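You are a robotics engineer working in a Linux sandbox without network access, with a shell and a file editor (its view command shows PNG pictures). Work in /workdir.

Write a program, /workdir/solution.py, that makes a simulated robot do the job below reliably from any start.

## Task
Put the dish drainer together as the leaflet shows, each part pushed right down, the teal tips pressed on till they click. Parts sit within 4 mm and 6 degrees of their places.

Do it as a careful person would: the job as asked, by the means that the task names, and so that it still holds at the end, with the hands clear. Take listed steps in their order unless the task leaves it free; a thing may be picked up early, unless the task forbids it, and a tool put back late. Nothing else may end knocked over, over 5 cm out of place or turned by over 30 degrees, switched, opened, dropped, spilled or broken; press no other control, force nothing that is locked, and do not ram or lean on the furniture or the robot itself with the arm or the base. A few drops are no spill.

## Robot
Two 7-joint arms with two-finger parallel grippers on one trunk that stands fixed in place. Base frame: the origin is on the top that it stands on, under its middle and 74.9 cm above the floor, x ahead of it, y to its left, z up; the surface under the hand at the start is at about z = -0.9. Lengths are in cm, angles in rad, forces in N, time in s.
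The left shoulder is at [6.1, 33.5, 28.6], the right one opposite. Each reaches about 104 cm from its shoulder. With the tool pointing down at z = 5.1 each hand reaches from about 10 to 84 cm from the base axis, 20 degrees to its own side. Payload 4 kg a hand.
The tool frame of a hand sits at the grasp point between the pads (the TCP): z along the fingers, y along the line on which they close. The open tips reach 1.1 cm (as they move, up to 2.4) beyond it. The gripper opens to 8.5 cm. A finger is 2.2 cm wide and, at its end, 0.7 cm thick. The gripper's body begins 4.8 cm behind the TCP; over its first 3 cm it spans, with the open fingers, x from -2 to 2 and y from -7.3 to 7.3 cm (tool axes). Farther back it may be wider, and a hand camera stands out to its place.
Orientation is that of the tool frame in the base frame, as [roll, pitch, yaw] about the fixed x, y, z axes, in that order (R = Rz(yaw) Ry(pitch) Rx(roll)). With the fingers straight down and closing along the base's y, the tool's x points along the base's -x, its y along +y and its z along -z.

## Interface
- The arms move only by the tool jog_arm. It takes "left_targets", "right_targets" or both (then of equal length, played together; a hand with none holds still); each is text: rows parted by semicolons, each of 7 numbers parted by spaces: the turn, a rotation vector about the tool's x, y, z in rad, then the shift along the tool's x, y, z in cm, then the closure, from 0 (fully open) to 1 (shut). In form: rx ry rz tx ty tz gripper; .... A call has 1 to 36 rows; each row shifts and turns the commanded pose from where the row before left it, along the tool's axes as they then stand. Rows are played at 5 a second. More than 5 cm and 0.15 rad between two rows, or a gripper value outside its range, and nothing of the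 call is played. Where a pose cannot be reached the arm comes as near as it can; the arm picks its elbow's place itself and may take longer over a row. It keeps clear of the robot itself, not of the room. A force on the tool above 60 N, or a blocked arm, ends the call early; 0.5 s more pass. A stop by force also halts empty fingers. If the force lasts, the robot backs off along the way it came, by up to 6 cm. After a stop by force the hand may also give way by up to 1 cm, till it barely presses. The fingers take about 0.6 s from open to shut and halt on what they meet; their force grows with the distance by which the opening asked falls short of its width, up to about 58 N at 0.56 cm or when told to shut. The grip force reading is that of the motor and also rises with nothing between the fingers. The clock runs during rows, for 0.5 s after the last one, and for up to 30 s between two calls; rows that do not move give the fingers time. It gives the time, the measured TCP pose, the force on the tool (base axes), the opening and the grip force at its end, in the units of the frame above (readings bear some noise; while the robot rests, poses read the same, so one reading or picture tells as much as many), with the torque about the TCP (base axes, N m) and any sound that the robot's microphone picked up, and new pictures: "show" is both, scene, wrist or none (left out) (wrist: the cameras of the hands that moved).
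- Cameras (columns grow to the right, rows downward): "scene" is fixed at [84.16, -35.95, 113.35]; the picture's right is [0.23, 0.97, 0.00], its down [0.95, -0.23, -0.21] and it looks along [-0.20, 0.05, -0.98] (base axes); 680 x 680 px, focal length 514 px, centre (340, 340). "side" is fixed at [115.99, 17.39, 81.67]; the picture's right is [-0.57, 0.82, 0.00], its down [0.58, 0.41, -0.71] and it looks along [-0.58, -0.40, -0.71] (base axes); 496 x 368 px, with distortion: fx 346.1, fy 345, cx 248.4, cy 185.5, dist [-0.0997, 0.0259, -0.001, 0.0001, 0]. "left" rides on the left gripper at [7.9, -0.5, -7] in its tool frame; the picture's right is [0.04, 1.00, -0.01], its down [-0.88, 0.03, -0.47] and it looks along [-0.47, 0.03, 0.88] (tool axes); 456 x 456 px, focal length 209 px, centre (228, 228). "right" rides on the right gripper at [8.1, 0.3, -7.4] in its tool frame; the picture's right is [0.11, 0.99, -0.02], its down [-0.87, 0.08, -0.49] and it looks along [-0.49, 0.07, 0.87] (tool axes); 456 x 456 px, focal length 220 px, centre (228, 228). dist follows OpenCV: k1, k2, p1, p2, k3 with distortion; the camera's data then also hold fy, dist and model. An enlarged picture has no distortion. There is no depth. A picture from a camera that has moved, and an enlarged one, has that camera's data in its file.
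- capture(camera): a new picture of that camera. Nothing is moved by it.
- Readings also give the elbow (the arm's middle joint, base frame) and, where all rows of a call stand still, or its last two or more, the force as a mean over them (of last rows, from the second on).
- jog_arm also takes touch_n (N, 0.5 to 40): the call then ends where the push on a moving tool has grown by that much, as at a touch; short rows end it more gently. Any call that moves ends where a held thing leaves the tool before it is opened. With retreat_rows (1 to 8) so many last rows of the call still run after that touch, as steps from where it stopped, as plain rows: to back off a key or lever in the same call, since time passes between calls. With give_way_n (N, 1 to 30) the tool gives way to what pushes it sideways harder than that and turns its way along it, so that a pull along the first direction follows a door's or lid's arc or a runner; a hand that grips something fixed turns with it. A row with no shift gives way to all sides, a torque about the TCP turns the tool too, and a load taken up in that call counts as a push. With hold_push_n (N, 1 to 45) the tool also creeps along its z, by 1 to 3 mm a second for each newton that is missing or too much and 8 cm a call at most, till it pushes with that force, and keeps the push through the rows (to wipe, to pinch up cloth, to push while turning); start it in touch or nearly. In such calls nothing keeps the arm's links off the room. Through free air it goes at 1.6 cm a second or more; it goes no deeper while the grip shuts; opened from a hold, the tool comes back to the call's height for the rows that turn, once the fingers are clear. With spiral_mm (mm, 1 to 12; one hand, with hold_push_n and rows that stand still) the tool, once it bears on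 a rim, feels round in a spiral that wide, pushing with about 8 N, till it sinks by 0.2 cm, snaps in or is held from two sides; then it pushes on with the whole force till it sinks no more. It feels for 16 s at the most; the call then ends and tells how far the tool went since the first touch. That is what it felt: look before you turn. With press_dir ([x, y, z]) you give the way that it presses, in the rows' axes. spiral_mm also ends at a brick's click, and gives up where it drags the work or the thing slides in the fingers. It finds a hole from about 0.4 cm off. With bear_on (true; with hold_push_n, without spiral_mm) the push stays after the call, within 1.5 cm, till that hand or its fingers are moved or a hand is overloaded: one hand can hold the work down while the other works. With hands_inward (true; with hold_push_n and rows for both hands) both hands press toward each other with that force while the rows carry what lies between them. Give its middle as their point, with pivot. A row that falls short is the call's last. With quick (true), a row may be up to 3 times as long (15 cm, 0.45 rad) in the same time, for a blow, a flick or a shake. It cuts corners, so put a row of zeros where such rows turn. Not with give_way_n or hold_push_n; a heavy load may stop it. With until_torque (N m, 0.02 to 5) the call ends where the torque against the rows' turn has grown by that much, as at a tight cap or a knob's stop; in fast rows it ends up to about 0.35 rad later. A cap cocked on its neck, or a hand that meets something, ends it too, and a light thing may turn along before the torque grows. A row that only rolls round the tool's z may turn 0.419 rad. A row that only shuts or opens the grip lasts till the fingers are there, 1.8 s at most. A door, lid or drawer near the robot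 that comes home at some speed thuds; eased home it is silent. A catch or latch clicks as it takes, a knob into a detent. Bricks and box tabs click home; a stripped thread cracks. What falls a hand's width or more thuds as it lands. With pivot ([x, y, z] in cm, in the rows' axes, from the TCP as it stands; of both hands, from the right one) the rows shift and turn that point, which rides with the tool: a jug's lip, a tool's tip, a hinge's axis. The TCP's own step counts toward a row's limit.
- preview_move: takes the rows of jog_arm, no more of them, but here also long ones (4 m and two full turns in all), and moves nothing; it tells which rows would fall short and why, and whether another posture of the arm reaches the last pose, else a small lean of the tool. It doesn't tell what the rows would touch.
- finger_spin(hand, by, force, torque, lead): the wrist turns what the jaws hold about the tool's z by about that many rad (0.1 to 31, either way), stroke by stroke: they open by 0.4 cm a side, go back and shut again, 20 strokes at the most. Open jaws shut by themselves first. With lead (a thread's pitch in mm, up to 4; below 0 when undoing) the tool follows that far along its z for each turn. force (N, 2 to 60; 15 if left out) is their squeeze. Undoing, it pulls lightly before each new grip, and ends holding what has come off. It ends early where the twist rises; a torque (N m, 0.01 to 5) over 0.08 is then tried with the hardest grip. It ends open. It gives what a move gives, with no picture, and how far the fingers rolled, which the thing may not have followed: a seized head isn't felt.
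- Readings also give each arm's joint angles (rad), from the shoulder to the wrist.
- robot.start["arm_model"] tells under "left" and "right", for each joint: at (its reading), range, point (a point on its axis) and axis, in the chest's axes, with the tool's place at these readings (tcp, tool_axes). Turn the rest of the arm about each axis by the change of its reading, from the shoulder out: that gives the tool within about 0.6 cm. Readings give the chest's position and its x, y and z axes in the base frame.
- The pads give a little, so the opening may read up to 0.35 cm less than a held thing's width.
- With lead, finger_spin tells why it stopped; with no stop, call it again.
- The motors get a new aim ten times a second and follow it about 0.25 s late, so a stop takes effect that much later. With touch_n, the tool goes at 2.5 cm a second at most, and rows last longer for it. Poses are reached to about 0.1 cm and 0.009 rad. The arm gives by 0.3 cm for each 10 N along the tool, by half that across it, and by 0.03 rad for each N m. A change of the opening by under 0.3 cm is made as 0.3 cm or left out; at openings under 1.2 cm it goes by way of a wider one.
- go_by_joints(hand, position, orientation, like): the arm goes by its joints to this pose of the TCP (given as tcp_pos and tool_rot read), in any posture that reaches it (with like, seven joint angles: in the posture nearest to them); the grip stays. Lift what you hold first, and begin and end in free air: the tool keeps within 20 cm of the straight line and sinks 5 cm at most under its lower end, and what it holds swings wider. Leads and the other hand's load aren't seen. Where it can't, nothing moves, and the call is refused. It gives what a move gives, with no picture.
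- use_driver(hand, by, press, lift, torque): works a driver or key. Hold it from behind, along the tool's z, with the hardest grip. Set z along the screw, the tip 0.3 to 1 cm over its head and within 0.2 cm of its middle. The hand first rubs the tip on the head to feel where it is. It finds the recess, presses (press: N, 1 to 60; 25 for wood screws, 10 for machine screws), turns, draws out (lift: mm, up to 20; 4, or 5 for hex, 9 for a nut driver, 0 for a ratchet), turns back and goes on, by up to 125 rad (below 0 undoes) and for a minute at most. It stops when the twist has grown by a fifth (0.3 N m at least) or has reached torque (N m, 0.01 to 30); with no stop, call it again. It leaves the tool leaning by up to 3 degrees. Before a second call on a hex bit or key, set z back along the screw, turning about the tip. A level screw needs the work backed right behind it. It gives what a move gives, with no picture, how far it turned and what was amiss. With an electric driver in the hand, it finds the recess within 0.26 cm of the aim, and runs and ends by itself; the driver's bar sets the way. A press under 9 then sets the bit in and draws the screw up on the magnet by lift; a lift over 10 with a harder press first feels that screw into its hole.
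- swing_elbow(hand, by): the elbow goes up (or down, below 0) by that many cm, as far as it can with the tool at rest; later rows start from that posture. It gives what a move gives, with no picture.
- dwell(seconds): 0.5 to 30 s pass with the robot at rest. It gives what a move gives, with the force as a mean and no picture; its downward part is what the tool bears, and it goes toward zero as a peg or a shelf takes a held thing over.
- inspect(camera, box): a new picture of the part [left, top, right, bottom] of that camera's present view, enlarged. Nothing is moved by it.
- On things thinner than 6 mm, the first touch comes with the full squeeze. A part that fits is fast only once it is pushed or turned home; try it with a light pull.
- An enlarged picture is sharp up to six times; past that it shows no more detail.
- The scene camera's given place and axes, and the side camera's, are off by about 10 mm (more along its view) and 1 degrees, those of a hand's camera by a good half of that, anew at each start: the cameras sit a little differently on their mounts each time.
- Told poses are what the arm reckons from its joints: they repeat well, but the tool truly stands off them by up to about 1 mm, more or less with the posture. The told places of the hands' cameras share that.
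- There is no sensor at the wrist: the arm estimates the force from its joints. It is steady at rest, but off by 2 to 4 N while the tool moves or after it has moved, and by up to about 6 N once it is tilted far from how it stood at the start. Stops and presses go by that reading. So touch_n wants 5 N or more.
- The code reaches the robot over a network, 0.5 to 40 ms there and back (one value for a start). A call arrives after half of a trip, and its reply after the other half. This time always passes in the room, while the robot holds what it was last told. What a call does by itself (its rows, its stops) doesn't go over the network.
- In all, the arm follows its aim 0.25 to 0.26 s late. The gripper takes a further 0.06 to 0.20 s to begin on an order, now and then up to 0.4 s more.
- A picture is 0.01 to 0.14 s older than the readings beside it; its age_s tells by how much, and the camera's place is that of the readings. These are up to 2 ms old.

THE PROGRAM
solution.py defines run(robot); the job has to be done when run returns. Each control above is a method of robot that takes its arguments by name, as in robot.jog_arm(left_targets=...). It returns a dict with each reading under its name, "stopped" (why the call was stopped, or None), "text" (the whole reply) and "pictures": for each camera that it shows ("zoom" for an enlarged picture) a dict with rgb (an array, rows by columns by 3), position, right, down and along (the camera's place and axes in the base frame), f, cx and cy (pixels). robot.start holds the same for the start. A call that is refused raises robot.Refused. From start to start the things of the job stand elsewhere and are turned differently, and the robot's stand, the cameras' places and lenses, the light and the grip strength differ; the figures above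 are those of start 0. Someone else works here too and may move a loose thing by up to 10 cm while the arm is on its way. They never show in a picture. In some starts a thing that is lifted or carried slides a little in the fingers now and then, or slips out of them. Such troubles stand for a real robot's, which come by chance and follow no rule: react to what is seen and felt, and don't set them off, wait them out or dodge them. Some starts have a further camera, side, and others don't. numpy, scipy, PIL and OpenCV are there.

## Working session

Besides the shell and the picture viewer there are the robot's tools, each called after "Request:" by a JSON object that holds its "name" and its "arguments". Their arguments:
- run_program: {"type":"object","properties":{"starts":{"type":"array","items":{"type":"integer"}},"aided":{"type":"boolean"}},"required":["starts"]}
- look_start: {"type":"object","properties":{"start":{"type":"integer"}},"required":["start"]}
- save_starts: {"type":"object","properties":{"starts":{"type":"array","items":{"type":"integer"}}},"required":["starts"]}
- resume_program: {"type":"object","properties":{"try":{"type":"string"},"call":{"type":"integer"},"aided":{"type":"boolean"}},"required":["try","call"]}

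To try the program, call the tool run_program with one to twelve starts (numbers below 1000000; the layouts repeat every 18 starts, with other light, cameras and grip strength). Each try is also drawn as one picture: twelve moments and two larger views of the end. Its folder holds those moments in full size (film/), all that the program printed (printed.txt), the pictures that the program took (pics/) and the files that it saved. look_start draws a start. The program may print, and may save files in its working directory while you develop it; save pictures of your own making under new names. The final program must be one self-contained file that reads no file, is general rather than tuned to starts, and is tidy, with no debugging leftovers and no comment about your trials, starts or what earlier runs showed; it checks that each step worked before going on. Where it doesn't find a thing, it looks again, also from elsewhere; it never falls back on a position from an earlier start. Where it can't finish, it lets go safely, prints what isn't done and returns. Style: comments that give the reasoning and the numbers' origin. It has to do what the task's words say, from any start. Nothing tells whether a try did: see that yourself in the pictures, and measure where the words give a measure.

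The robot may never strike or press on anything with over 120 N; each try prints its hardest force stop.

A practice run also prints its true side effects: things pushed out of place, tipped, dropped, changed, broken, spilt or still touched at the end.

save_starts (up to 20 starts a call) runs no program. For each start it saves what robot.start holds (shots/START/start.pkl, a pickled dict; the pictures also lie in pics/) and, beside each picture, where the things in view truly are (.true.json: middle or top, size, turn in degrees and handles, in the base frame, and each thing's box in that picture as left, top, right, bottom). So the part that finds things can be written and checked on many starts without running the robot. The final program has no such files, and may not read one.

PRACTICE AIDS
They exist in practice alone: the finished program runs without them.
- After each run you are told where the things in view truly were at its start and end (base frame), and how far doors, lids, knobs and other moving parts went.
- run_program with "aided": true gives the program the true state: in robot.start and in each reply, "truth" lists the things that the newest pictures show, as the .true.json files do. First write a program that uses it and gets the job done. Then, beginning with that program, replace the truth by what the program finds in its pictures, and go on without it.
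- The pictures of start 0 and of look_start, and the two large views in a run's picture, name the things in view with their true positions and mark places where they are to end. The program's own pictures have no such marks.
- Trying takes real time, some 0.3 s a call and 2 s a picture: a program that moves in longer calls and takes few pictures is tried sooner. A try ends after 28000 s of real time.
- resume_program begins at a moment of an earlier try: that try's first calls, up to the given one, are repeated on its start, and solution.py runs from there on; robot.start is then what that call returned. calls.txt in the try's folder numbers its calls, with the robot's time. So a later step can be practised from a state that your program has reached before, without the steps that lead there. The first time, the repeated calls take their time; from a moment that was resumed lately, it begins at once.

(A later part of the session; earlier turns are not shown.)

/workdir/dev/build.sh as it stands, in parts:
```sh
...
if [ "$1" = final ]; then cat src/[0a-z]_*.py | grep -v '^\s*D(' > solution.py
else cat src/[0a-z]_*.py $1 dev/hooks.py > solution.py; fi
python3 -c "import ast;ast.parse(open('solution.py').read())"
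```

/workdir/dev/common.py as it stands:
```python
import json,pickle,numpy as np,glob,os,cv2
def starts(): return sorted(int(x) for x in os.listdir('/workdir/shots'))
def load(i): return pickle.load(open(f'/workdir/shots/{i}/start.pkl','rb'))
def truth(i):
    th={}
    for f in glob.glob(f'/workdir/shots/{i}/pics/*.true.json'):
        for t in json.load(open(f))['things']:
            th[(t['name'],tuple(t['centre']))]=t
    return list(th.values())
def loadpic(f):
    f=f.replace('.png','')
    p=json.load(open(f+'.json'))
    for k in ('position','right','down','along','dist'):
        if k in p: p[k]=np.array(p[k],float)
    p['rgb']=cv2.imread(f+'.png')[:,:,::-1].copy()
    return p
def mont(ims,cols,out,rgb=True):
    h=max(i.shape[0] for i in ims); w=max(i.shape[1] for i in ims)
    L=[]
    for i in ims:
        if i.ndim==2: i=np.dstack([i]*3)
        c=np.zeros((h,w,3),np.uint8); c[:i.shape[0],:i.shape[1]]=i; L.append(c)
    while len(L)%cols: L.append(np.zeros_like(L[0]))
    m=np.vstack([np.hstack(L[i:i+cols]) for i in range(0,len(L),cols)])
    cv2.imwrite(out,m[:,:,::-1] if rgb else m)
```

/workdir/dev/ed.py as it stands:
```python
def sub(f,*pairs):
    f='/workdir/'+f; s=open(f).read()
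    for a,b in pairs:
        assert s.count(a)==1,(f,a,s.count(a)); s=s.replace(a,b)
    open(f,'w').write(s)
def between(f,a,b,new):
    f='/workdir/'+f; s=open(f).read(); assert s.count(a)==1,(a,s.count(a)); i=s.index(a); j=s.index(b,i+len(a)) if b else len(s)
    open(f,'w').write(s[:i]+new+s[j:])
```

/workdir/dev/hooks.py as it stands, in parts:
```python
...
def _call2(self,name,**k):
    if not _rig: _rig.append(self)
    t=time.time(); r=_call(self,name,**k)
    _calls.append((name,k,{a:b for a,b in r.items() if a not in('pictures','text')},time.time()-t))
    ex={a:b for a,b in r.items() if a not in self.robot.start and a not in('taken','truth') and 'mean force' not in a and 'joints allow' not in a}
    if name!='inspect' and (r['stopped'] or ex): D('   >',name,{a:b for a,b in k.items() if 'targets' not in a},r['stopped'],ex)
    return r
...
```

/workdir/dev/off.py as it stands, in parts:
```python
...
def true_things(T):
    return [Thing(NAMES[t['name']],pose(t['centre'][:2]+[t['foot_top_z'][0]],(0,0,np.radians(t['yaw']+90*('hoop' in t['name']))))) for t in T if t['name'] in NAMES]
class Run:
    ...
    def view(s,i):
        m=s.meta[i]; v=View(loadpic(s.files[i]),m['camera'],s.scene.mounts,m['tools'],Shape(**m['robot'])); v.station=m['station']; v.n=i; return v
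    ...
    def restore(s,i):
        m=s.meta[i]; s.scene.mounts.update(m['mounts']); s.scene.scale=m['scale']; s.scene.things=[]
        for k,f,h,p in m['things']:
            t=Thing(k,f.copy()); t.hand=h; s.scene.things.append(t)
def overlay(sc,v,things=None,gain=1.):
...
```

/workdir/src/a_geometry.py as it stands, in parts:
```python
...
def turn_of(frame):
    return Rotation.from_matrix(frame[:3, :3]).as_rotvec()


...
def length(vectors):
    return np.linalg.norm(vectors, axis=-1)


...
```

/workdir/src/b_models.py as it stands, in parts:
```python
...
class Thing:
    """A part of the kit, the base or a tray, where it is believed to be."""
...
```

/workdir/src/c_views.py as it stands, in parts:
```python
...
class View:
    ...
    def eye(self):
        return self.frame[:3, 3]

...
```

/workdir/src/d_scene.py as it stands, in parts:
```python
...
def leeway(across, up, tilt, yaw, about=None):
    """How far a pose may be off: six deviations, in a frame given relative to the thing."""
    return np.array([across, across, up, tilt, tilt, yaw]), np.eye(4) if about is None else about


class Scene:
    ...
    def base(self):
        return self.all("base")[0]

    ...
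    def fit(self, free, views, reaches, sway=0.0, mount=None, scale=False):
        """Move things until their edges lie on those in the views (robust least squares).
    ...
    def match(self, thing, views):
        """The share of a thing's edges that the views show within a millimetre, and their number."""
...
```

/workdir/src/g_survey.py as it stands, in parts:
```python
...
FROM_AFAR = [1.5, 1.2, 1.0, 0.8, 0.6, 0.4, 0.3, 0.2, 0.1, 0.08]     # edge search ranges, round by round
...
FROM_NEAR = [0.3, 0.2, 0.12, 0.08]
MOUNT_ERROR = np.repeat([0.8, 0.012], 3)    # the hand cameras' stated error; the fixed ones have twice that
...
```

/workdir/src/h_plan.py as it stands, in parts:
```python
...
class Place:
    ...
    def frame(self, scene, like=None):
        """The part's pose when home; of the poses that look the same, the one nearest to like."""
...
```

Request:
{"name": "run_program", "arguments": {"starts": [10,1]}}

```text
start 10: the program crashed; ended at 557 s after 548 calls; force stops 0; side effects: none; picture: runs/008_start10/film.png
truly, at the start (base frame, cm): drainer base middle [49.2, -2.9, 1.2], turned 88.0 degrees; tall black hoop middle [53.6, -42.0, 5.5], turned -97.0 degrees; tall black hoop middle [65.6, -37.7, 5.5], turned -123.0 degrees; tall black hoop middle [53.6, -34.6, 5.5], turned -66.0 degrees; low teal hoop middle [63.1, -31.2, 3.7], turned 92.0 degrees; low teal hoop middle [61.8, -27.2, 3.7], turned 102.0 degrees; low teal hoop middle [52.7, -28.4, 3.7], turned -59.0 degrees; black peg middle [68.1, 21.8, 5.0], turned 20.0 degrees; black peg middle [59.4, 21.5, 5.0], turned 163.0 degrees; black peg middle [56.5, 20.4, 5.0], turned -88.0 degrees; black peg middle [51.3, 20.7, 5.0], turned 129.0 degrees; cutlery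 holder middle [56.3, 32.9, 4.5], turned 114.0 degrees; black divider middle [67.3, 32.8, 5.6], turned 87.0 degrees; teal tip middle [67.0, 27.6, 1.0], turned 149.0 degrees; teal tip middle [62.8, 24.6, 1.0], turned 19.0 degrees; teal tip middle [55.8, 26.0, 1.0], turned 82.0 degrees
truly, at the end (base frame, cm): drainer base middle [49.3, -3.1, 1.2], turned 89.0 degrees; tall black hoop middle [46.5, -10.6, 7.7], turned -87.0 degrees; tall black hoop middle [45.9, -16.3, 6.5], turned -90.0 degrees; tall black hoop middle [46.0, -13.4, 6.5], turned -90.0 degrees; low teal hoop middle [46.1, -7.6, 4.7], turned 89.0 degrees; low teal hoop middle [46.1, -4.6, 4.7], turned 89.0 degrees; low teal hoop middle [46.2, -1.8, 4.7], turned -91.0 degrees; black peg middle [58.7, -19.7, 0.2], turned 100.0 degrees; black peg middle [56.4, -4.4, 6.3], turned 144.0 degrees; black peg middle [52.2, -5.2, 1.6], turned 6.0 degrees; black peg middle [51.5, 21.1, 5.0], turned 128.0 degrees; cutlery holder middle [46.4, 7.3, 5.4], turned 88.0 degrees; black divider middle [46.4, 7.3, 9.0], turned -92.0 degrees; teal tip middle [67.3, 27.6, 1.0], turned 148.0 degrees; teal tip middle [63.1, 24.7, 1.0], turned 18.0 degrees; teal tip middle [56.1, 26.2, 1.0], turned 80.0 degrees
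Traceback (most recent call last):
  File "solution.py", line 1458, in run
    try: _run(robot)
         ~~~~^^^^^^^
  File "solution.py", line 1428, in run
    Job(robot).assemble()
    ~~~~~~~~~~~~~~~~~~~^^
  File "solution.py", line 1318, in assemble
    self.fit_part(place)
    ~~~~~~~~~~~~~^^^^^^^
  File "solution.py", line 1331, in fit_part
    arm, part, watcher = plan.arm, plan.part, self.rig.other(plan.arm)
                         ^^^^^^^^
AttributeError: 'NoneType' object has no attribute 'arm'

start 1: the program crashed; ended at 453 s after 439 calls; force stops 0; side effects: none; picture: runs/008_start1/film.png
truly, at the start (base frame, cm): drainer base middle [49.9, -9.2, 0.7], turned 84.0 degrees; tall black hoop middle [54.6, -39.3, 4.9], turned -125.0 degrees; tall black hoop middle [65.3, -39.1, 4.9], turned 68.0 degrees; tall black hoop middle [56.3, -34.5, 4.9], turned 74.0 degrees; low teal hoop middle [68.8, -44.8, 3.1], turned -123.0 degrees; low teal hoop middle [57.5, -46.2, 3.1], turned -112.0 degrees; low teal hoop middle [65.9, -33.7, 3.1], turned -96.0 degrees; black peg middle [62.2, 26.1, 4.3], turned 38.0 degrees; black peg middle [59.1, 24.2, 4.3], turned 67.0 degrees; black peg middle [55.7, 21.4, 4.3], turned 22.0 degrees; black peg middle [51.6, 18.9, 4.3], turned -37.0 degrees; cutlery holder middle [48.4, 30.1, 3.9], turned -58.0 degrees; black divider middle [56.9, 34.9, 4.9], turned 124.0 degrees; teal tip middle [60.3, 30.9, 0.5], turned -141.0 degrees; teal tip middle [56.2, 27.2, 0.5], turned -85.0 degrees; teal tip middle [53.7, 25.2, 0.5], turned 19.0 degrees
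truly, at the end (base frame, cm): drainer base middle [49.9, -9.2, 0.7], turned 85.0 degrees; tall black hoop middle [45.7, -21.6, 5.8], turned -95.0 degrees; tall black hoop middle [46.0, -18.8, 5.8], turned 85.0 degrees; tall black hoop middle [46.2, -16.0, 5.8], turned 85.0 degrees; low teal hoop middle [46.8, -10.5, 4.0], turned -95.0 degrees; low teal hoop middle [47.0, -7.7, 4.0], turned -95.0 degrees; low teal hoop middle [46.5, -13.3, 4.0], turned -96.0 degrees; black peg middle [61.3, 28.0, 0.2], turned -70.0 degrees; black peg middle [59.9, 24.4, 0.2], turned -83.0 degrees; black peg middle [56.5, 22.8, 0.2], turned -91.0 degrees; black peg middle [52.8, 17.9, 0.2], turned -102.0 degrees; cutlery holder middle [48.0, 1.6, 5.3], turned -95.0 degrees; black divider middle [53.8, 27.4, 2.1], turned 82.0 degrees; teal tip middle [61.1, 31.6, 0.5], turned -129.0 degrees; teal tip middle [57.4, 28.2, 0.5], turned -79.0 degrees; teal tip middle [55.3, 25.1, 0.5], turned 31.0 degrees
Traceback (most recent call last):
  File "solution.py", line 1458, in run
    try: _run(robot)
         ~~~~^^^^^^^
  File "solution.py", line 1428, in run
    Job(robot).assemble()
    ~~~~~~~~~~~~~~~~~~~^^
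  File "solution.py", line 1318, in assemble
    self.fit_part(place)
    ~~~~~~~~~~~~~^^^^^^^
  File "solution.py", line 1339, in fit_part
    self.take(plan)
    ~~~~~~~~~^^^^^^
  File "solution.py", line 1357, in take
    raise Trouble(f"the hand met something on its way down to the {part.kind}")
<run_path>.Trouble: the hand met something on its way down to the peg
```

```bash
cd /workdir && grep -v -e ' guess' -e confirm runs/008_start10/dev.txt | cut -c1-230 | sed 's/  */ /g' | head -62
```

```text
 58.9 #38 CAL0 31.460693875865225 [49.882 -3.099 0.145] [-0.154 -0.137 -1.422] [-0.002 -0.016 -0.005]
 58.9 #39 CAL1 31.304842828147017 [49.788 -3.047 0.344] [-0.071 -0.093 -1.305] [-0.002 -0.019 0.016] [(np.float64(0.6878695208970438), 9810), (np.float64(0.30935251798561153), 556)]
 85.5 #66 CAL0 31.007370621809013 [49.186 -2.839 -0.404] [-0.299 0.093 0.346] [-0.011 0.003 -0.014]
 85.5 #67 CAL1 30.977049435269002 [49.194 -2.843 -0.339] [-0.261 0.029 0.315] [-0.014 0.003 -0.017] [(np.float64(0.9686888454011742), 9709), (np.float64(0.8618421052631579), 456)]
 93.8 #69 CAL scene 0.82 1032 [ 0.596 0.016 -2.167] [ 0.011 -0.017 -0.014]
 93.8 #70 CAL side 0.71 666 [ 0.115 -0.653 0.17 ] [ 0.006 -0.002 -0.004]
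 135.5 #121 === PLAN 0 low hoop right cost 0.1 at [ 52.697 -28.38 0.102] grasp [-0. 0. 8.16] [ 0. -0. -1.] open 2.4
 135.5 #121 lookout [51.276 24.923 32. ]
 146.0 #124 pre-grasp 1.0 224 [ 0.018 -0.004 -0.005] [-0.001 -0.003 -0.002]
 152.2 #127 gripped 0.8 of 0.83 86.1 [0.2, -0.1, 3.1] [ 0.043 -0.064 -0.043]
 158.8 #135 [1, 1]
 158.8 #135 sight base 0.76/1044 [ 0.065 -0.007 -0.001] [-0. 0. 0.]; low hoop 0.95/391 [ 0.02 -0.034 -0.032] [-0.006 0.009 0.018]; sway [-0.113 0.36 0.719]
 158.8 #135 miss [0.008 0.045 3.386] tilt 0.013 opening 0.8
 162.2 #137 > jog_arm {'touch_n': 8.0} stopped in row 7 (right hand): the force on the tool changed by as much as was asked; the commanded pose now lies on the row's line, as far along as the tool got {'stopped in row 7 (right 
 162.2 #137 touch [-0.046 -0.019 1.166] [0.1, -0.7, -2.4]
 162.9 #138 push [0.004 0.001 1.256] [0.004 0.001 1.256] [0.0, -0.3, 0.2] [0.4, 0.12, 0.08] 0.8
 163.7 #139 push [0.014 0.021 1.166] [0.014 0.021 1.166] [-0.8, -1.0, 3.7] [0.4, 0.03, 0.1] 0.8
 164.4 #140 push [-0.026 0.031 0.926] [-0.006 0.026 0.946] [-1.3, -0.8, 5.3] [0.32, -0.12, 0.12] 0.8
 165.1 #141 push [-0.026 0.041 0.756] [-0.013 0.031 0.749] [-0.7, 0.0, 5.4] [0.21, -0.05, 0.18] 0.8
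 165.8 #142 push [-0.016 0.041 0.616] [-0.013 0.031 0.549] [-0.7, -0.5, 6.1] [0.28, -0.06, 0.18] 0.8
 166.5 #143 push [-0.016 0.051 0.356] [-0.014 0.035 0.351] [-0.7, -0.2, 5.2] [0.27, 0.01, 0.19] 0.8
 167.2 #144 push [0.004 0.031 0.176] [-0.011 0.034 0.155] [0.3, 0.0, 5.0] [0.25, 0.26, 0.18] 0.8
 167.9 #145 push [0.024 0.021 0.046] [-0.011 0.034 -0.045] [0.0, 0.4, 6.3] [0.15, 0.28, 0.09] 0.8
 168.7 #146 push [0.014 0.031 0.036] [-0.011 0.034 -0.245] [-1.5, -0.5, 9.6] [0.12, 0.2, 0.09] 0.8
 169.4 #147 push [-0.006 0.041 0.026] [-0.011 0.034 -0.445] [-2.9, -1.1, 13.2] [0.05, 0.16, 0.07] 0.8
 170.1 #148 push [-0.016 0.051 0.016] [-0.011 0.034 -0.645] [-4.2, -2.2, 16.9] [0.01, 0.1, 0.06] 0.8
 170.8 #149 push [-0.036 0.051 -0.004] [-0.011 0.034 -0.845] [-5.0, -3.1, 21.6] [-0.02, 0.41, 0.15] 0.8
 171.6 #150 eased [-3.2, -0.2, 9.5]
 173.1 #151 released 1.2 [1.0, 0.3, 1.5]
 176.9 #156 CHECK (np.float64(0.8356164383561644), 365) [-0.005 0.003 -0.139] [0.007 0.021 0.006]
 176.9 #156 === PLAN 1 low hoop right cost 0.2 at [ 61.818 -27.189 0.085] grasp [0. 0. 8.16] [-0. -0. -1.] open 2.4
 179.8 #158 pre-grasp 0.95 182 [0.035 0.02 0.004] [ 0.007 0.002 -0.002]
 186.5 #161 gripped 0.8 of 0.83 85.7 [1.1, 0.2, 3.8] [ 0.018 -0.022 0.068]
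 193.1 #167 []
 193.1 #167 sight base 0.78/943 [-0.293 -0.191 0.009] [ 0. -0. 0.003]; low hoop 0.96/367 [ 0.099 -0.018 -0.118] [-0.008 0.015 0.005]; sway [-0.037 0.254 0.742]
 193.1 #167 miss [0.347 0.229 3.467] tilt 0.015 opening 0.8
 194.5 #170 []
 194.5 #170 sight base 0.78/856 [-0.018 -0.001 0.044] [-0. -0. 0.]; low hoop 0.93/348 [-0.071 -0.031 -0.042] [ 0.003 -0.007 0.005]; sway [-0.077 0.306 0.637]
 194.5 #170 miss [-0.051 0.012 2.286] tilt 0.011 opening 0.8
 198.8 #172 > jog_arm {'touch_n': 8.0} stopped in row 12 (right hand): the force on the tool changed by as much as was asked; the commanded pose now lies on the row's line, as far along as the tool got {'stopped in row 12 (righ
 198.8 #172 touch [-0.019 0.05 0.035] [-0.9, -0.3, 3.3]
 199.6 #173 push [-0.019 0.09 0.035] [-0.019 0.05 -0.165] [-2.0, -0.6, 6.9] [0.24, -0.28, -0.06] 0.8
 200.3 #174 push [-0.019 0.09 0.035] [-0.019 0.05 -0.365] [-4.1, -1.1, 10.8] [0.23, -0.26, -0.08] 0.8
 201.0 #175 push [-0.019 0.1 0.035] [-0.019 0.05 -0.565] [-5.1, -1.7, 14.5] [0.17, -0.21, -0.07] 0.8
 201.7 #176 push [-0.049 0.11 0.015] [-0.019 0.05 -0.765] [-6.9, -2.7, 18.7] [0.12, -0.33, -0.06] 0.8
 202.4 #177 push [-0.079 0.12 0.005] [-0.019 0.05 -0.965] [-8.3, -3.6, 22.1] [0.07, -0.41, -0.04] 0.8
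 203.2 #178 push [-0.059 0.15 -0.005] [-0.019 0.05 -1.165] [-8.7, -3.8, 25.3] [0.04, -0.41, 0.01] 0.8
 203.9 #179 push [-0.029 0.16 -0.035] [-0.019 0.05 -1.365] [-6.4, -2.7, 27.4] [0.12, 0.35, -0.09] 0.84
 204.7 #180 push [-0.029 0.2 -0.035] [-0.019 0.05 -1.565] [-7.5, -3.5, 31.6] [0.1, 0.36, -0.02] 0.84
 205.4 #181 push [-0.029 0.27 -0.035] [-0.019 0.05 -1.765] [-9.7, -2.9, 33.8] [0.08, -0.36, -0.13] 0.84
 206.1 #182 push [-0.029 0.31 -0.035] [-0.019 0.05 -1.965] [-10.1, -3.1, 38.9] [0.08, 0.25, -0.04] 0.84
 207.0 #183 eased [-6.5, 0.1, 19.8]
 208.6 #184 released 1.2 [-0.2, 0.0, 2.4]
 212.7 #189 CHECK (np.float64(0.8528528528528528), 333) [ 0.001 0.01 -0.114] [0.019 0.016 0.002]
 212.7 #189 === PLAN 2 low hoop right cost 0.7 at [ 63.106 -31.06 0.069] grasp [0. 0.216 8.143] [ 0. -0.149 -0.989] open 2.4
 215.7 #191 pre-grasp 0.89 223 [-0.015 -0.075 0.003] [-0.004 0.002 -0.002]
 221.9 #194 gripped 0.8 of 0.83 85.9 [-0.1, 1.1, 2.7] [ 0.05 -0.038 0.02 ]
 228.8 #200 []
 228.8 #200 sight base 0.77/854 [-0.34 -0.2 -0.014] [ 0. -0. 0.004]; low hoop 0.95/348 [ 0.077 -0.009 -0.157] [-0.011 0.014 0.011]; sway [-0.011 0.218 0.673]
 228.8 #200 miss [0.411 0.294 3.472] tilt 0.016 opening 0.8
 230.2 #203 []
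 230.2 #203 sight base 0.75/843 [-0.022 -0.012 -0.011] [ 0. 0. -0.]; low hoop 0.90/310 [-0.049 -0.094 -0.046] [ 0.002 -0.009 0.027]; sway [-0.08 0.229 0.612]
```

View /workdir/runs/008_start10/film.png

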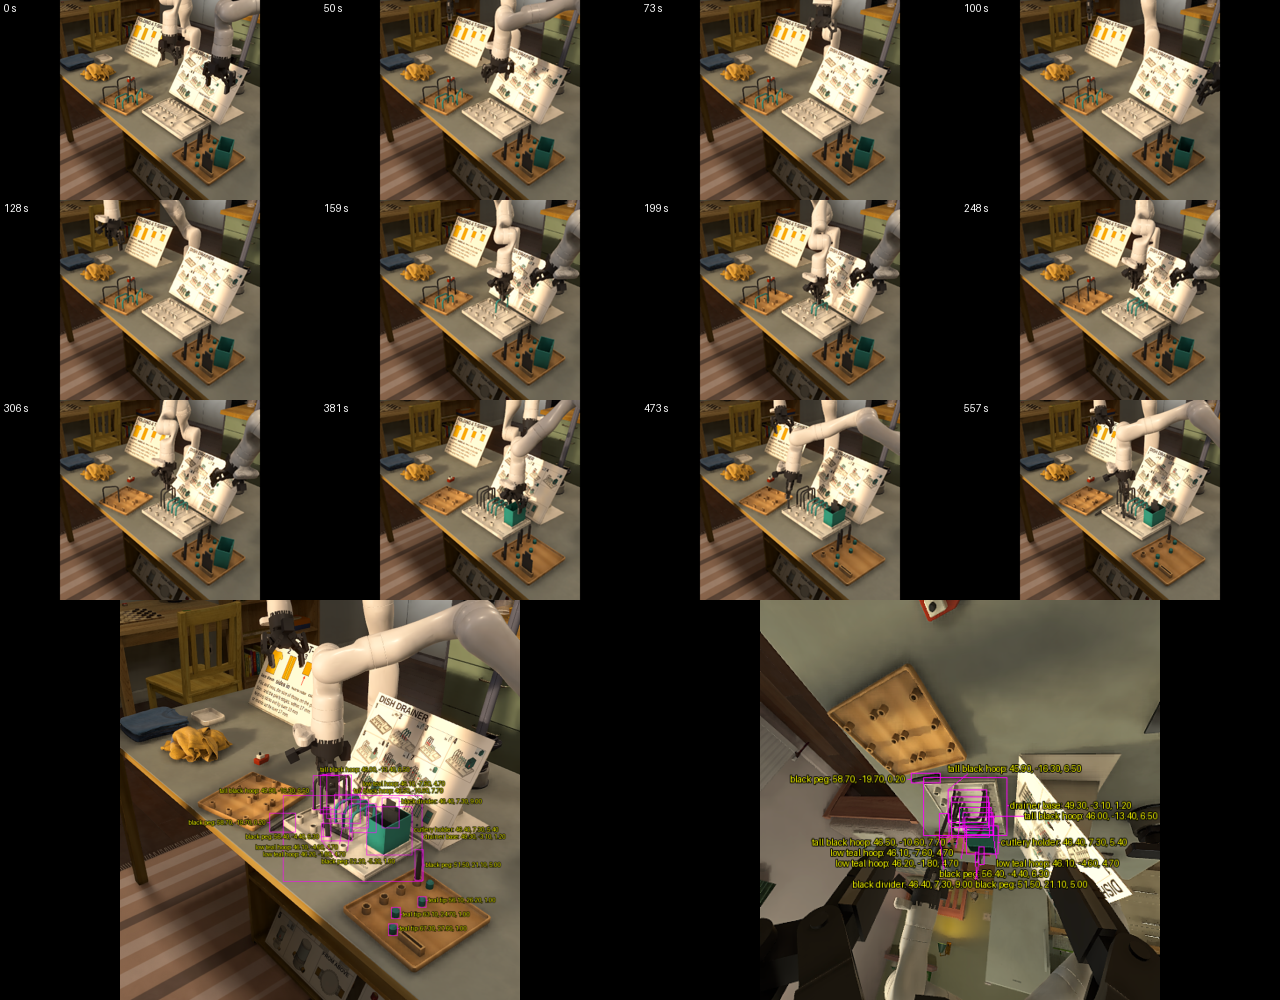

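```bash
cd /workdir && f(){ grep -v -e ' guess' -e confirm -e ' push ' -e ' > jog' -e '\[\]$' -e eased -e released $1 | sed 's/np.float64//g; s/  */ /g' | cut -c1-200; }; f runs/008_start10/dev.txt | awk '/PLAN 3/,/PLAN 4/; /PLAN 6/,/PLAN 9/'; echo; f runs/008_start1/dev.txt | awk '/CAL/; /PLAN 6/,0' | head -32;  python3 -c "
import pickle
v,c=pickle.load(open('runs/008_start1/log.pkl','rb'))
import collections
K=collections.Counter(k[:60] for x in c for k in x[2] if not k.startswith('stopped in row'))
print([k for k in K if K[k]<len(c)*.5])
"; grep -i -m5 -e sound -e thud -e click runs/008_start1/dev.txt | cut -c1-400
```

```text
 249.2 #227 === PLAN 3 tall hoop right cost 0.0 at [ 53.677 -41.944 0.084] grasp [ 0. 0. 11.774] [ 0. 0. -1.] open 2.4
 253.1 #229 pre-grasp 0.96 282 [-0.089 -0.035 -0.011] [-0.001 0.004 0.002]
 258.6 #232 gripped 0.8 of 0.83 86.0 [1.0, 0.9, 3.4] [-0.099 -0.013 -0.053]
 265.6 #240 [1, 1]
 265.6 #240 sight base 0.77/716 [-0.29 -0.042 -0.002] [ 0. -0. 0.003]; tall hoop 0.92/418 [ 0.113 -0.151 0.017] [0.005 0.012 0.019]; sway [-0.104 0.17 0.729]
 265.6 #240 miss [0.191 0.18 3.339] tilt 0.010 opening 0.8
 267.1 #245 [1, 1]
 267.1 #245 sight base 0.74/701 [-0.015 -0.003 -0.033] [0. 0. 0.]; tall hoop 0.91/409 [-0.003 -0.05 -0.044] [-0.001 -0.004 0.018]; sway [-0.123 0.164 0.531]
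 267.1 #245 miss [-0.098 0.039 2.374] tilt 0.004 opening 0.8
 268.5 #250 [1, 1]
 268.5 #250 sight base 0.75/695 [-0.006 0.005 0.009] [0. 0. 0.]; tall hoop 0.90/409 [ 0.057 -0.051 -0.028] [-0.001 0.003 0.01 ]; sway [-0.13 0.157 0.464]
 268.5 #250 miss [0.029 0.007 2.402] tilt 0.003 opening 0.8
 271.7 #252 touch [-0.02 -0.017 1.663] [1.9, 0.1, 3.7]
 286.5 #271 CHECK ((0.6146341463414634), 410) [-0.104 0.181 -0.069] [ 0.016 -0.036 0.061]
 286.5 #271 === PLAN 4 tall hoop right cost 0.0 at [ 53.616 -34.553 0.104] grasp [ 0. -0. 11.774] [-0. -0. -1.] open 2.4
 356.0 #347 === PLAN 6 holder left cost 0.0 at [56.862 33.073 -0.171] grasp [0. 0. 8.298] [-0. 0. -1.] open 7.4
 356.0 #347 lookout [26.08 -4.139 32. ]
 365.2 #350 pre-grasp 0.7 496 [0.09 0.011 0.018] [ 0.012 -0.01 -0.004]
 371.5 #353 gripped 5.84 of 5.78 85.9 [-0.1, 0.8, 3.3] [-0.057 0.033 -0.068]
 378.2 #361 [1, 1]
 378.2 #361 sight base 0.76/451 [ 0.408 -0.106 -0.112] [-0. -0. -0.001]; holder 0.82/521 [-0.011 -0.065 -0.414] [ 0.019 -0.003 -0.002]; sway [0.371 0.392 0.18 ]
 378.2 #361 miss [-0.4 0.151 3.456] tilt 0.017 opening 5.84
 379.8 #366 [1, 1]
 379.8 #366 sight base 0.45/407 [0.062 0.083 0.036] [-0. 0. -0.013]; holder 0.69/489 [ 0.287 0.059 -0.441] [-0.015 0.007 0.004]; sway [ 0.175 0.184 -0.328]
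 379.8 #366 miss [ 0.115 -0.203 2.373] tilt 0.016 opening 5.84
 381.4 #371 [1, 1]
 381.4 #371 sight base 0.51/392 [-0.003 -0.018 -0.001] [-0. 0. 0.001]; holder 0.75/464 [ 0.113 0.108 -0.271] [-0.007 -0.006 -0.004]; sway [ 0.103 0.074 -0.175]
 381.4 #371 miss [ 0.055 -0.153 2.19 ] tilt 0.014 opening 5.84
 385.0 #373 touch [ 0.051 -0.044 0.943] [0.4, 1.5, 0.9]
 399.7 #392 CHECK ((0.8372093023255814), 688) [ 0.006 0.185 -0.033] [ 0.006 -0.001 0.004]
 399.7 #392 === PLAN 7 divider left cost 0.5 at [67.722 33.03 -0.052] grasp [ 0. 0. 11.554] [ 0. -0. -1.] open 2.0
 403.5 #394 pre-grasp 0.34 178 [-0.093 -0.104 0.002] [-0. -0.007 -0.012]
 408.4 #397 gripped 0.4 of 0.41 82.7 [-0.9, 0.9, 1.9] [-0.034 -0.067 -0.072]
 417.5 #403 sight holder 0.57/535 [-0.425 -0.337 -0.093] [0.005 0.014 0.013]; base 0.84/289 [-0.374 -0.224 -0.561] [-0. 0. -0.004]; divider 0.53/329 [ 0.116 -0.008 -0.103] [ 0.011 -0.021 0.001]; sway 
 417.5 #403 miss [0.359 0.28 9.653] tilt 0.019 opening 0.4
 419.0 #406 sight holder 0.75/562 [ 0.024 -0.095 -0.144] [ 0.001 -0.029 -0.003]; base 0.78/249 [ 0.139 -0.048 0.005] [-0. -0. 0.005]; divider 0.46/292 [ 0.092 -0.239 -0.137] [ 0.026 -0.01 -0.008]; swa
 419.0 #406 miss [0.199 0.034 8.736] tilt 0.016 opening 0.4
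 420.5 #409 sight holder 0.49/566 [-0.063 -0.064 -0.067] [-0.007 0.006 -0.016]; base 0.76/263 [ 0.058 0.088 -0.104] [-0. -0. -0.004]; divider 0.52/297 [-0.157 -0.019 -0.057] [ 0.003 -0.001 -0. ]; sway
 420.5 #409 miss [0.078 0.318 8.578] tilt 0.020 opening 0.4
 426.3 #411 touch [0.045 0.129 4.502] [0.7, 0.6, -1.8]
 440.7 #430 CHECK ((0.39751552795031053), 322) [-0.471 -0.217 -0.476] [-0.012 -0.04 0.086]
 440.7 #430 === PLAN 8 peg left cost 0.5 at [68.609 21.696 0.087] grasp [-0.166 0.044 8.778] [ 0.144 -0.039 -0.989] open 2.8
 440.7 #430 lookout [ 32.999 -47.9 32. ]
 452.0 #433 pre-grasp 0.96 145 [ 0.008 -0.061 0.014] [-0.005 -0.006 -0. ]
 458.2 #436 gripped 1.24 of 1.24 86.5 [0.8, 1.9, 0.9] [-0.073 -0.046 -0.006]
 465.8 #442 sight base 0.64/933 [ 0.167 -0.195 -0.031] [-0. -0. 0.002]; peg 0.92/119 [-0.207 0.059 -0.337] [-0.005 -0.006 0. ]; sway [-0.041 -0.035 -0.083]
 465.8 #442 miss [-0.346 0.364 3.887] tilt 0.011 opening 1.24
 467.1 #445 sight base 0.70/889 [ 0.025 0.052 -0.034] [-0. 0. -0.]; peg 0.89/116 [-0.056 -0.023 0.06 ] [0.003 0. 0. ]; sway [ 0.009 -0.033 -0.14 ]
 467.1 #445 miss [-0.02 -0.034 2.533] tilt 0.004 opening 1.24
 469.8 #447 touch [ 0.11 -0.014 2.552] [-0.3, 3.0, -1.3]
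 484.6 #466 CHECK ((0.18090452261306533), 199) [-0.164 0.071 -0.016] [-0.007 -0.006 -0.002]
 484.6 #466 === PLAN 9 peg left cost 0.2 at [56.594 20.475 0. ] grasp [-0. 0. 8.791] [-0. -0. -1.] open 2.8

 58.9 #38 CAL0 29.931499239985207 [49.822 -9.168 0.669] [ 0.274 0.086 -1.379] [-0.004 -0.005 -0.005]
 58.9 #39 CAL1 29.90474872779714 [49.809 -9.163 0.528] [ 0.29 0.228 -1.178] [ 0. -0.003 -0.012] [((0.740468583599574), 9390), ((0.27769110764430577), 641)]
 85.0 #65 CAL0 29.875360033528427 [49.836 -9.123 -0.797] [-0.469 -0.472 -0.08 ] [ 0.013 0.008 -0.004]
 85.0 #66 CAL1 30.026963455183544 [49.831 -9.125 -0.92 ] [-0.453 -0.58 -0.188] [ 0.01 0.007 -0.002] [((1.0), 9639), ((0.8876712328767123), 365)]
 93.2 #68 CAL scene 1.0 1120 [ 0.865 -0.485 -0.457] [0. 0.002 0.003]
 93.2 #69 CAL side 0.96 664 [ 0.735 -0.956 0.899] [ 0. -0.016 -0.006]
 362.3 #351 === PLAN 6 holder left cost 0.1 at [48.178 30.505 -0.405] grasp [-0. -0. 8.105] [-0. -0. -1.] open 7.2
 362.3 #351 lookout [27.876 2.22 32. ]
 371.1 #354 pre-grasp 0.72 455 [0.193 0.05 0.025] [-0.005 -0.011 -0.011]
 377.8 #357 gripped 5.6 of 5.61 90.9 [0.9, 0.0, 1.2] [ 0.025 0.006 -0.047]
 384.8 #365 [1, 1]
 384.8 #365 sight base 0.80/571 [ 0.14 -0.08 0.145] [-0. 0. -0.005]; holder 0.82/515 [-0.035 -0.207 -0.393] [-0.004 0.01 0.002]; sway [ 0.234 0.264 -0.073]
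 384.8 #365 miss [-0.345 0.214 3.104] tilt 0.010 opening 5.6
 386.5 #370 [1, 1]
 386.5 #370 sight base 0.83/508 [0.091 0.139 0.233] [0. 0. 0.004]; holder 0.74/495 [ 0.315 -0.209 -0.19 ] [0.014 0.023 0.005]; sway [ 0.351 0.309 -0.246]
 386.5 #370 miss [0.177 0.019 1.771] tilt 0.028 opening 5.6
 388.2 #375 [1, 1]
 388.2 #375 sight base 0.67/492 [ 0.03 -0.047 0.158] [ 0. -0. -0.001]; holder 0.55/511 [ 0.253 -0.139 0.006] [0.018 0.026 0. ]; sway [ 0.214 0.127 -0.186]
 388.2 #375 miss [0.213 0.09 1.627] tilt 0.030 opening 5.6
 391.6 #377 touch [ 0.016 -0.04 1.277] [-0.1, 0.4, 1.3]
 406.3 #396 CHECK ((0.3454281567489115), 689) [ 0.053 0.15 -0.148] [-0.01 0.016 -0.016]
 406.3 #396 === PLAN 7 divider left cost 0.2 at [56.882 35.103 -0.642] grasp [-0. 0. 11.247] [-0. 0. -1.] open 2.0
 409.6 #398 pre-grasp 0.59 208 [-0.194 0.109 -0.004] [-0.006 0.008 0.076]
 414.8 #401 gripped 0.4 of 0.40 87.0 [-0.2, -1.2, 1.4] [ 0.009 0.032 -0.021]
 422.9 #407 sight holder 0.27/588 [-0.028 -0.075 0.102] [-0.001 -0. -0. ]; base 0.41/420 [ 0.026 -0.447 -0.173] [-0. 0. -0.01]; divider 0.72/356 [ 0.469 -0.235 -0.196] [ 0.022 -0.015 0.017]; sway [-0.
 422.9 #407 miss [ 0.179 -0.421 9.363] tilt 0.030 opening 0.4
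 424.4 #410 sight holder 0.28/619 [-0.098 -0.066 0.028] [ 0.008 0.007 -0.032]; base 0.39/449 [ 0.116 -0.08 -0.096] [0. 0. 0.015]; divider 0.72/350 [ 0.026 0.056 -0.13 ] [0.002 0.004 0.022]; sway [-0.1
 424.4 #410 miss [0.019 0.097 8.455] tilt 0.028 opening 0.4
 426.1 #413 sight holder 0.29/591 [-0.127 -0.016 0.003] [ 0.005 0.017 -0.026]; base 0.40/427 [ 0.211 -0.16 0.007] [0. 0. 0.023]; divider 0.73/347 [-0.006 0.008 -0.056] [-0.002 -0.002 0.002]; sway [-0.
 426.1 #413 miss [0.148 0.082 8.547] tilt 0.010 opening 0.4
 428.9 #415 touch [ 0.029 -0.083 8.517] [0.2, 0.1, 0.2]
 443.7 #434 CHECK ((0.3434343434343434), 99) [-0.027 -0.044 0.792] [-0.001 -0.009 0.084]
["left joints allow a turn about the tool's z of", "right joints allow a turn about the tool's z of", '1.92 times; it has an f, cx and cy of its own', '4.80 times; it has an f, cx and cy of its own', '3.38 times; it has an f, cx and cy of its own', '3.40 times; it has an f, cx and cy of its own', '3.83 times; it has an f, cx and cy of its own', '3.35 times; it has an f, cx and cy of its own', '2.39 times; it has an f, cx and cy of its own', '2.40 times; it has an f, cx and cy of its own', '1.61 times; it has an f, cx and cy of its own', '4.43 times; it has an f, cx and cy of its own', '4.47 times; it has an f, cx and cy of its own', '3.06 times; it has an f, cx and cy of its own', '3.08 times; it has an f, cx and cy of its own', '3.77 times; it has an f, cx and cy of its own', '3.80 times; it has an f, cx and cy of its own', '3.15 times; it has an f, cx and cy of its own', '2.17 times; it has an f, cx and cy of its own', '1.36 times; it has an f, cx and cy of its own', '2.74 times; it has an f, cx and cy of its own', '2.65 times; it has an f, cx and cy of its own', '4.26 times; it has an f, cx and cy of its own', '4.18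 times; it has an f, cx and cy of its own', '4.30 times; it has an f, cx and cy of its own', '4.34 times; it has an f, cx and cy of its own', '3.93 times; it has an f, cx and cy of its own', '3.97 times; it has an f, cx and cy of its own', '3.59 times; it has an f, cx and cy of its own', '3.62 times; it has an f, cx and cy of its own', '2.98 times; it has an f, cx and cy of its own', 'left_mean force', 'right_mean force', '1.87 times; it has an f, cx and cy of its own', '6.00 times; it has an f, cx and cy of its own', '5.97 times; it has an f, cx and cy of its own', '4.38 times; it has an f, cx and cy of its own', '1.82 times; it has an f, cx and cy of its own', '6.02 times; it has an f, cx and cy of its own', '2.55 times; it has an f, cx and cy of its own', '3.02 times; it has an f, cx and cy of its own', '1.81 times; it has an f, cx and cy of its own', '2.56 times; it has an f, cx and cy of its own', '2.96 times; it has an f, cx and cy of its own', '1.83 times; it has an f, cx and cy of its own', '1.77 times; it has an f, cx and cy of its own', '2.49 times; it has an f, cx and cy of its own', '2.43 times; it has an f, cx and cy of its own', '1.75 times; it has an f, cx and cy of its own', '4.36 times; it has an f, cx and cy of its own', '1.70 times; it has an f, cx and cy of its own', '4.42 times; it has an f, cx and cy of its own', '2.05 times; it has an f, cx and cy of its own', '1.71 times; it has an f, cx and cy of its own', '2.41 times; it has an f, cx and cy of its own', '1.72 times; it has an f, cx and cy of its own', '2.73 times; it has an f, cx and cy of its own', '4.11 times; it has an f, cx and cy of its own', '1.66 times; it has an f, cx and cy of its own', '1.63 times; it has an f, cx and cy of its own', '2.21 times; it has an f, cx and cy of its own', '4.07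 times; it has an f, cx and cy of its own', '3.74 times; it has an f, cx and cy of its own', '2.48 times; it has an f, cx and cy of its own', '2.46 times; it has an f, cx and cy of its own', '4.52 times; it has an f, cx and cy of its own', '2.44 times; it has an f, cx and cy of its own', '1.53 times; it has an f, cx and cy of its own', 'left hand out of reach, approached as far as the arm can', 'right hand out of reach, approached as far as the arm can']
```

```bash
cd /workdir/dev && python3 - <<'EOF'
from ed import *
sub('dev/hooks.py',("and 'joints allow' not in a}","and 'joints allow' not in a and 'stopped in' not in a}"),("r['stopped'],ex)","(r['stopped'] or '')[:90].replace('the force on the tool changed by as much as was asked','touch'),ex)"),
("if a not in('pictures','text')}","if a not in('pictures',)}"))
EOF
grep 'base guess' ../runs/008*/dev.txt; grep -h 'out of reach' ../runs/008*/dev.txt | cut -c1-200; cat > t5.py <<'EOF'
from off import *
for name in sys.argv[1:]:
  r=Run(name); sc=r.scene; TT=true_things(r.T); B0=TT[0].frame.copy(); s0=r.T[0]['size'][0]/30
  first=[i for i,m in enumerate(r.meta) if len(m['things'])==1]
  r.restore(first[0]); base=sc.base
  def rep(tag,res): print(name,side,tag,'%.3f'%(sc.scale/s0),(base.frame-B0)[:3,3],sc.mounts[side][:3,3],turn_of(sc.mounts[side]),[round(v[0],2) for v in res.values()],[round(sc.match(base,[v for v in V if v.station==s])[0],2) for s in dict.fromkeys(v.station for v in V)],'%.2f'%max(length(v.shift[:3,3]) for v in V))
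  ims=[]
  for side in ('left','right'):
    V=[r.view(i) for i in first if r.meta[i]['camera']==side]; pv=V.pop(); mount=side,MOUNT_ERROR
    rep('start',{})
    rep('loose',sc.fit({base:leeway(1,1,1e-4,.03)},V,FROM_AFAR,1.0,mount,scale=True))
    rep('tight',sc.fit({base:leeway(1,1,1e-4,.03)},V,[.1,.1,.08],.03,mount,scale=True))
    pads=Thing('pads',np.eye(4)); pads.hand=side
    ims.append(overlay(sc,pv,[pads]))
    rep('pads',sc.fit({base:leeway(1,1,1e-4,.03),pads:None},V+[pv],FROM_NEAR,.03,mount,scale=True))
    ims.append(overlay(sc,pv,[pads]))
  mont(ims,4,f'/tmp/{name}.png')
EOF
python3 t5.py 008_start1 008_start10;  python3 -c "
import cv2,numpy as np
cv2.imwrite('/tmp/m.png',np.vstack([cv2.imread(f'/tmp/008_start{n}.png') for n in ('1','10')]))"
```

```text
../runs/008_start1/dev.txt:  20.9 #12 base guess 0.51 1.0 0.9940002368532547 [48.8 -9.2 -0.5] 1.47
../runs/008_start10/dev.txt:  20.8 #12 base guess 0.45 0.91 1.0400634653244156 [50.  -2.8 -0.5] 1.53
 448.7 #435    > jog_arm {} None {'left hand out of reach, approached as far as the arm can': 'row 10 (row 10: the arm would meet the other arm; short by 2.8 cm and 0.105 rad)'}
 449.6 #436    > jog_arm {} None {'right hand out of reach, approached as far as the arm can': 'row 2 (row 2: the arm would meet the other arm; short by 1.9 cm and 0.105 rad)'}
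 450.9 #438    > jog_arm {} None {'right hand out of reach, approached as far as the arm can': 'row 1 (row 1: the arm would meet the other arm; short by 2.4 cm and 0.105 rad)'}
 453.1 #439    > jog_arm {'touch_n': 8.0} stopped in row 1 (right hand): the force on the tool changed by as much as was asked; the commanded pose now lies on the row's line, as far along as the tool 
008_start1 left start 0.994 [-1.215 -0.058  0.387] [0. 0. 0.] [0. 0. 0.] [] [0.23, 0.25, 0.17, 0.11] 0.00
008_start1 left loose 0.995 [-0.09   0.043  0.473] [-0.04  -0.403 -0.182] [-0.01  -0.003  0.003] [0.65] [0.49, 1.0, 0.4, 0.36] 0.92
008_start1 left tight 1.003 [-0.093  0.049  0.875] [ 0.069 -0.157 -0.92 ] [-0.003 -0.005 -0.006] [0.65] [0.49, 1.0, 0.4, 0.39] 0.52
008_start1 left pads 1.002 [-0.108  0.052  0.702] [ 0.067  0.    -0.703] [ 0.001 -0.001 -0.015] [0.65, 0.46] [0.49, 1.0, 0.46, 0.37] 0.44
008_start1 right start 1.002 [-0.108  0.052  0.702] [0. 0. 0.] [0. 0. 0.] [] [0.15, 0.15, 0.19, 0.23] 0.00
008_start1 right loose 1.000 [-0.063  0.082  0.345] [-0.333 -0.242 -0.33 ] [0.011 0.005 0.002] [1.0] [1.0, 1.0, 1.0, 1.0] 0.40
008_start1 right tight 0.996 [-0.065  0.077  0.097] [-0.468 -0.473 -0.076] [ 0.013  0.008 -0.004] [1.0] [1.0, 1.0, 1.0, 1.0] 0.05
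008_start1 right pads 1.001 [-0.069  0.075 -0.021] [-0.452 -0.58  -0.188] [ 0.01   0.006 -0.001] [1.0, 0.89] [1.0, 1.0, 1.0, 1.0] 0.10
008_start10 left start 1.003 [ 0.977  0.058 -0.086] [0. 0. 0.] [0. 0. 0.] [] [0.13, 0.23, 0.16, 0.22] 0.00
008_start10 left loose 1.006 [ 0.951 -0.269 -0.485] [ 0.27  -0.221 -0.198] [ 0.006 -0.02  -0.01 ] [0.61] [0.5, 0.68, 0.48, 0.73] 1.12
008_start10 left tight 1.006 [ 0.912 -0.271 -0.483] [-0.171 -0.548 -0.134] [-0.    -0.011 -0.021] [0.65] [0.49, 0.67, 0.46, 0.95] 0.63
008_start10 left pads 0.997 [ 0.861 -0.251 -0.172] [ 0.025 -0.45  -0.079] [ 0.001 -0.013 -0.013] [0.62, 0.27] [0.49, 0.66, 0.49, 0.95] 0.63
008_start10 right start 0.997 [ 0.861 -0.251 -0.172] [0. 0. 0.] [0. 0. 0.] [] [0.26, 0.19, 0.27, 0.19] 0.00
008_start10 right loose 1.012 [-0.049  0.083 -0.27 ] [-0.221  0.099  0.009] [-0.009 -0.001  0.006] [0.97] [1.0, 0.97, 0.97, 0.95] 0.46
008_start10 right tight 0.997 [-0.014  0.061 -0.014] [-0.303  0.088  0.351] [-0.012  0.003 -0.013] [0.97] [1.0, 0.97, 0.97, 0.95] 0.04
008_start10 right pads 0.996 [-0.006  0.057  0.061] [-0.262  0.028  0.315] [-0.014  0.003 -0.017] [0.97, 0.86] [1.0, 0.97, 0.97, 0.95] 0.05
```

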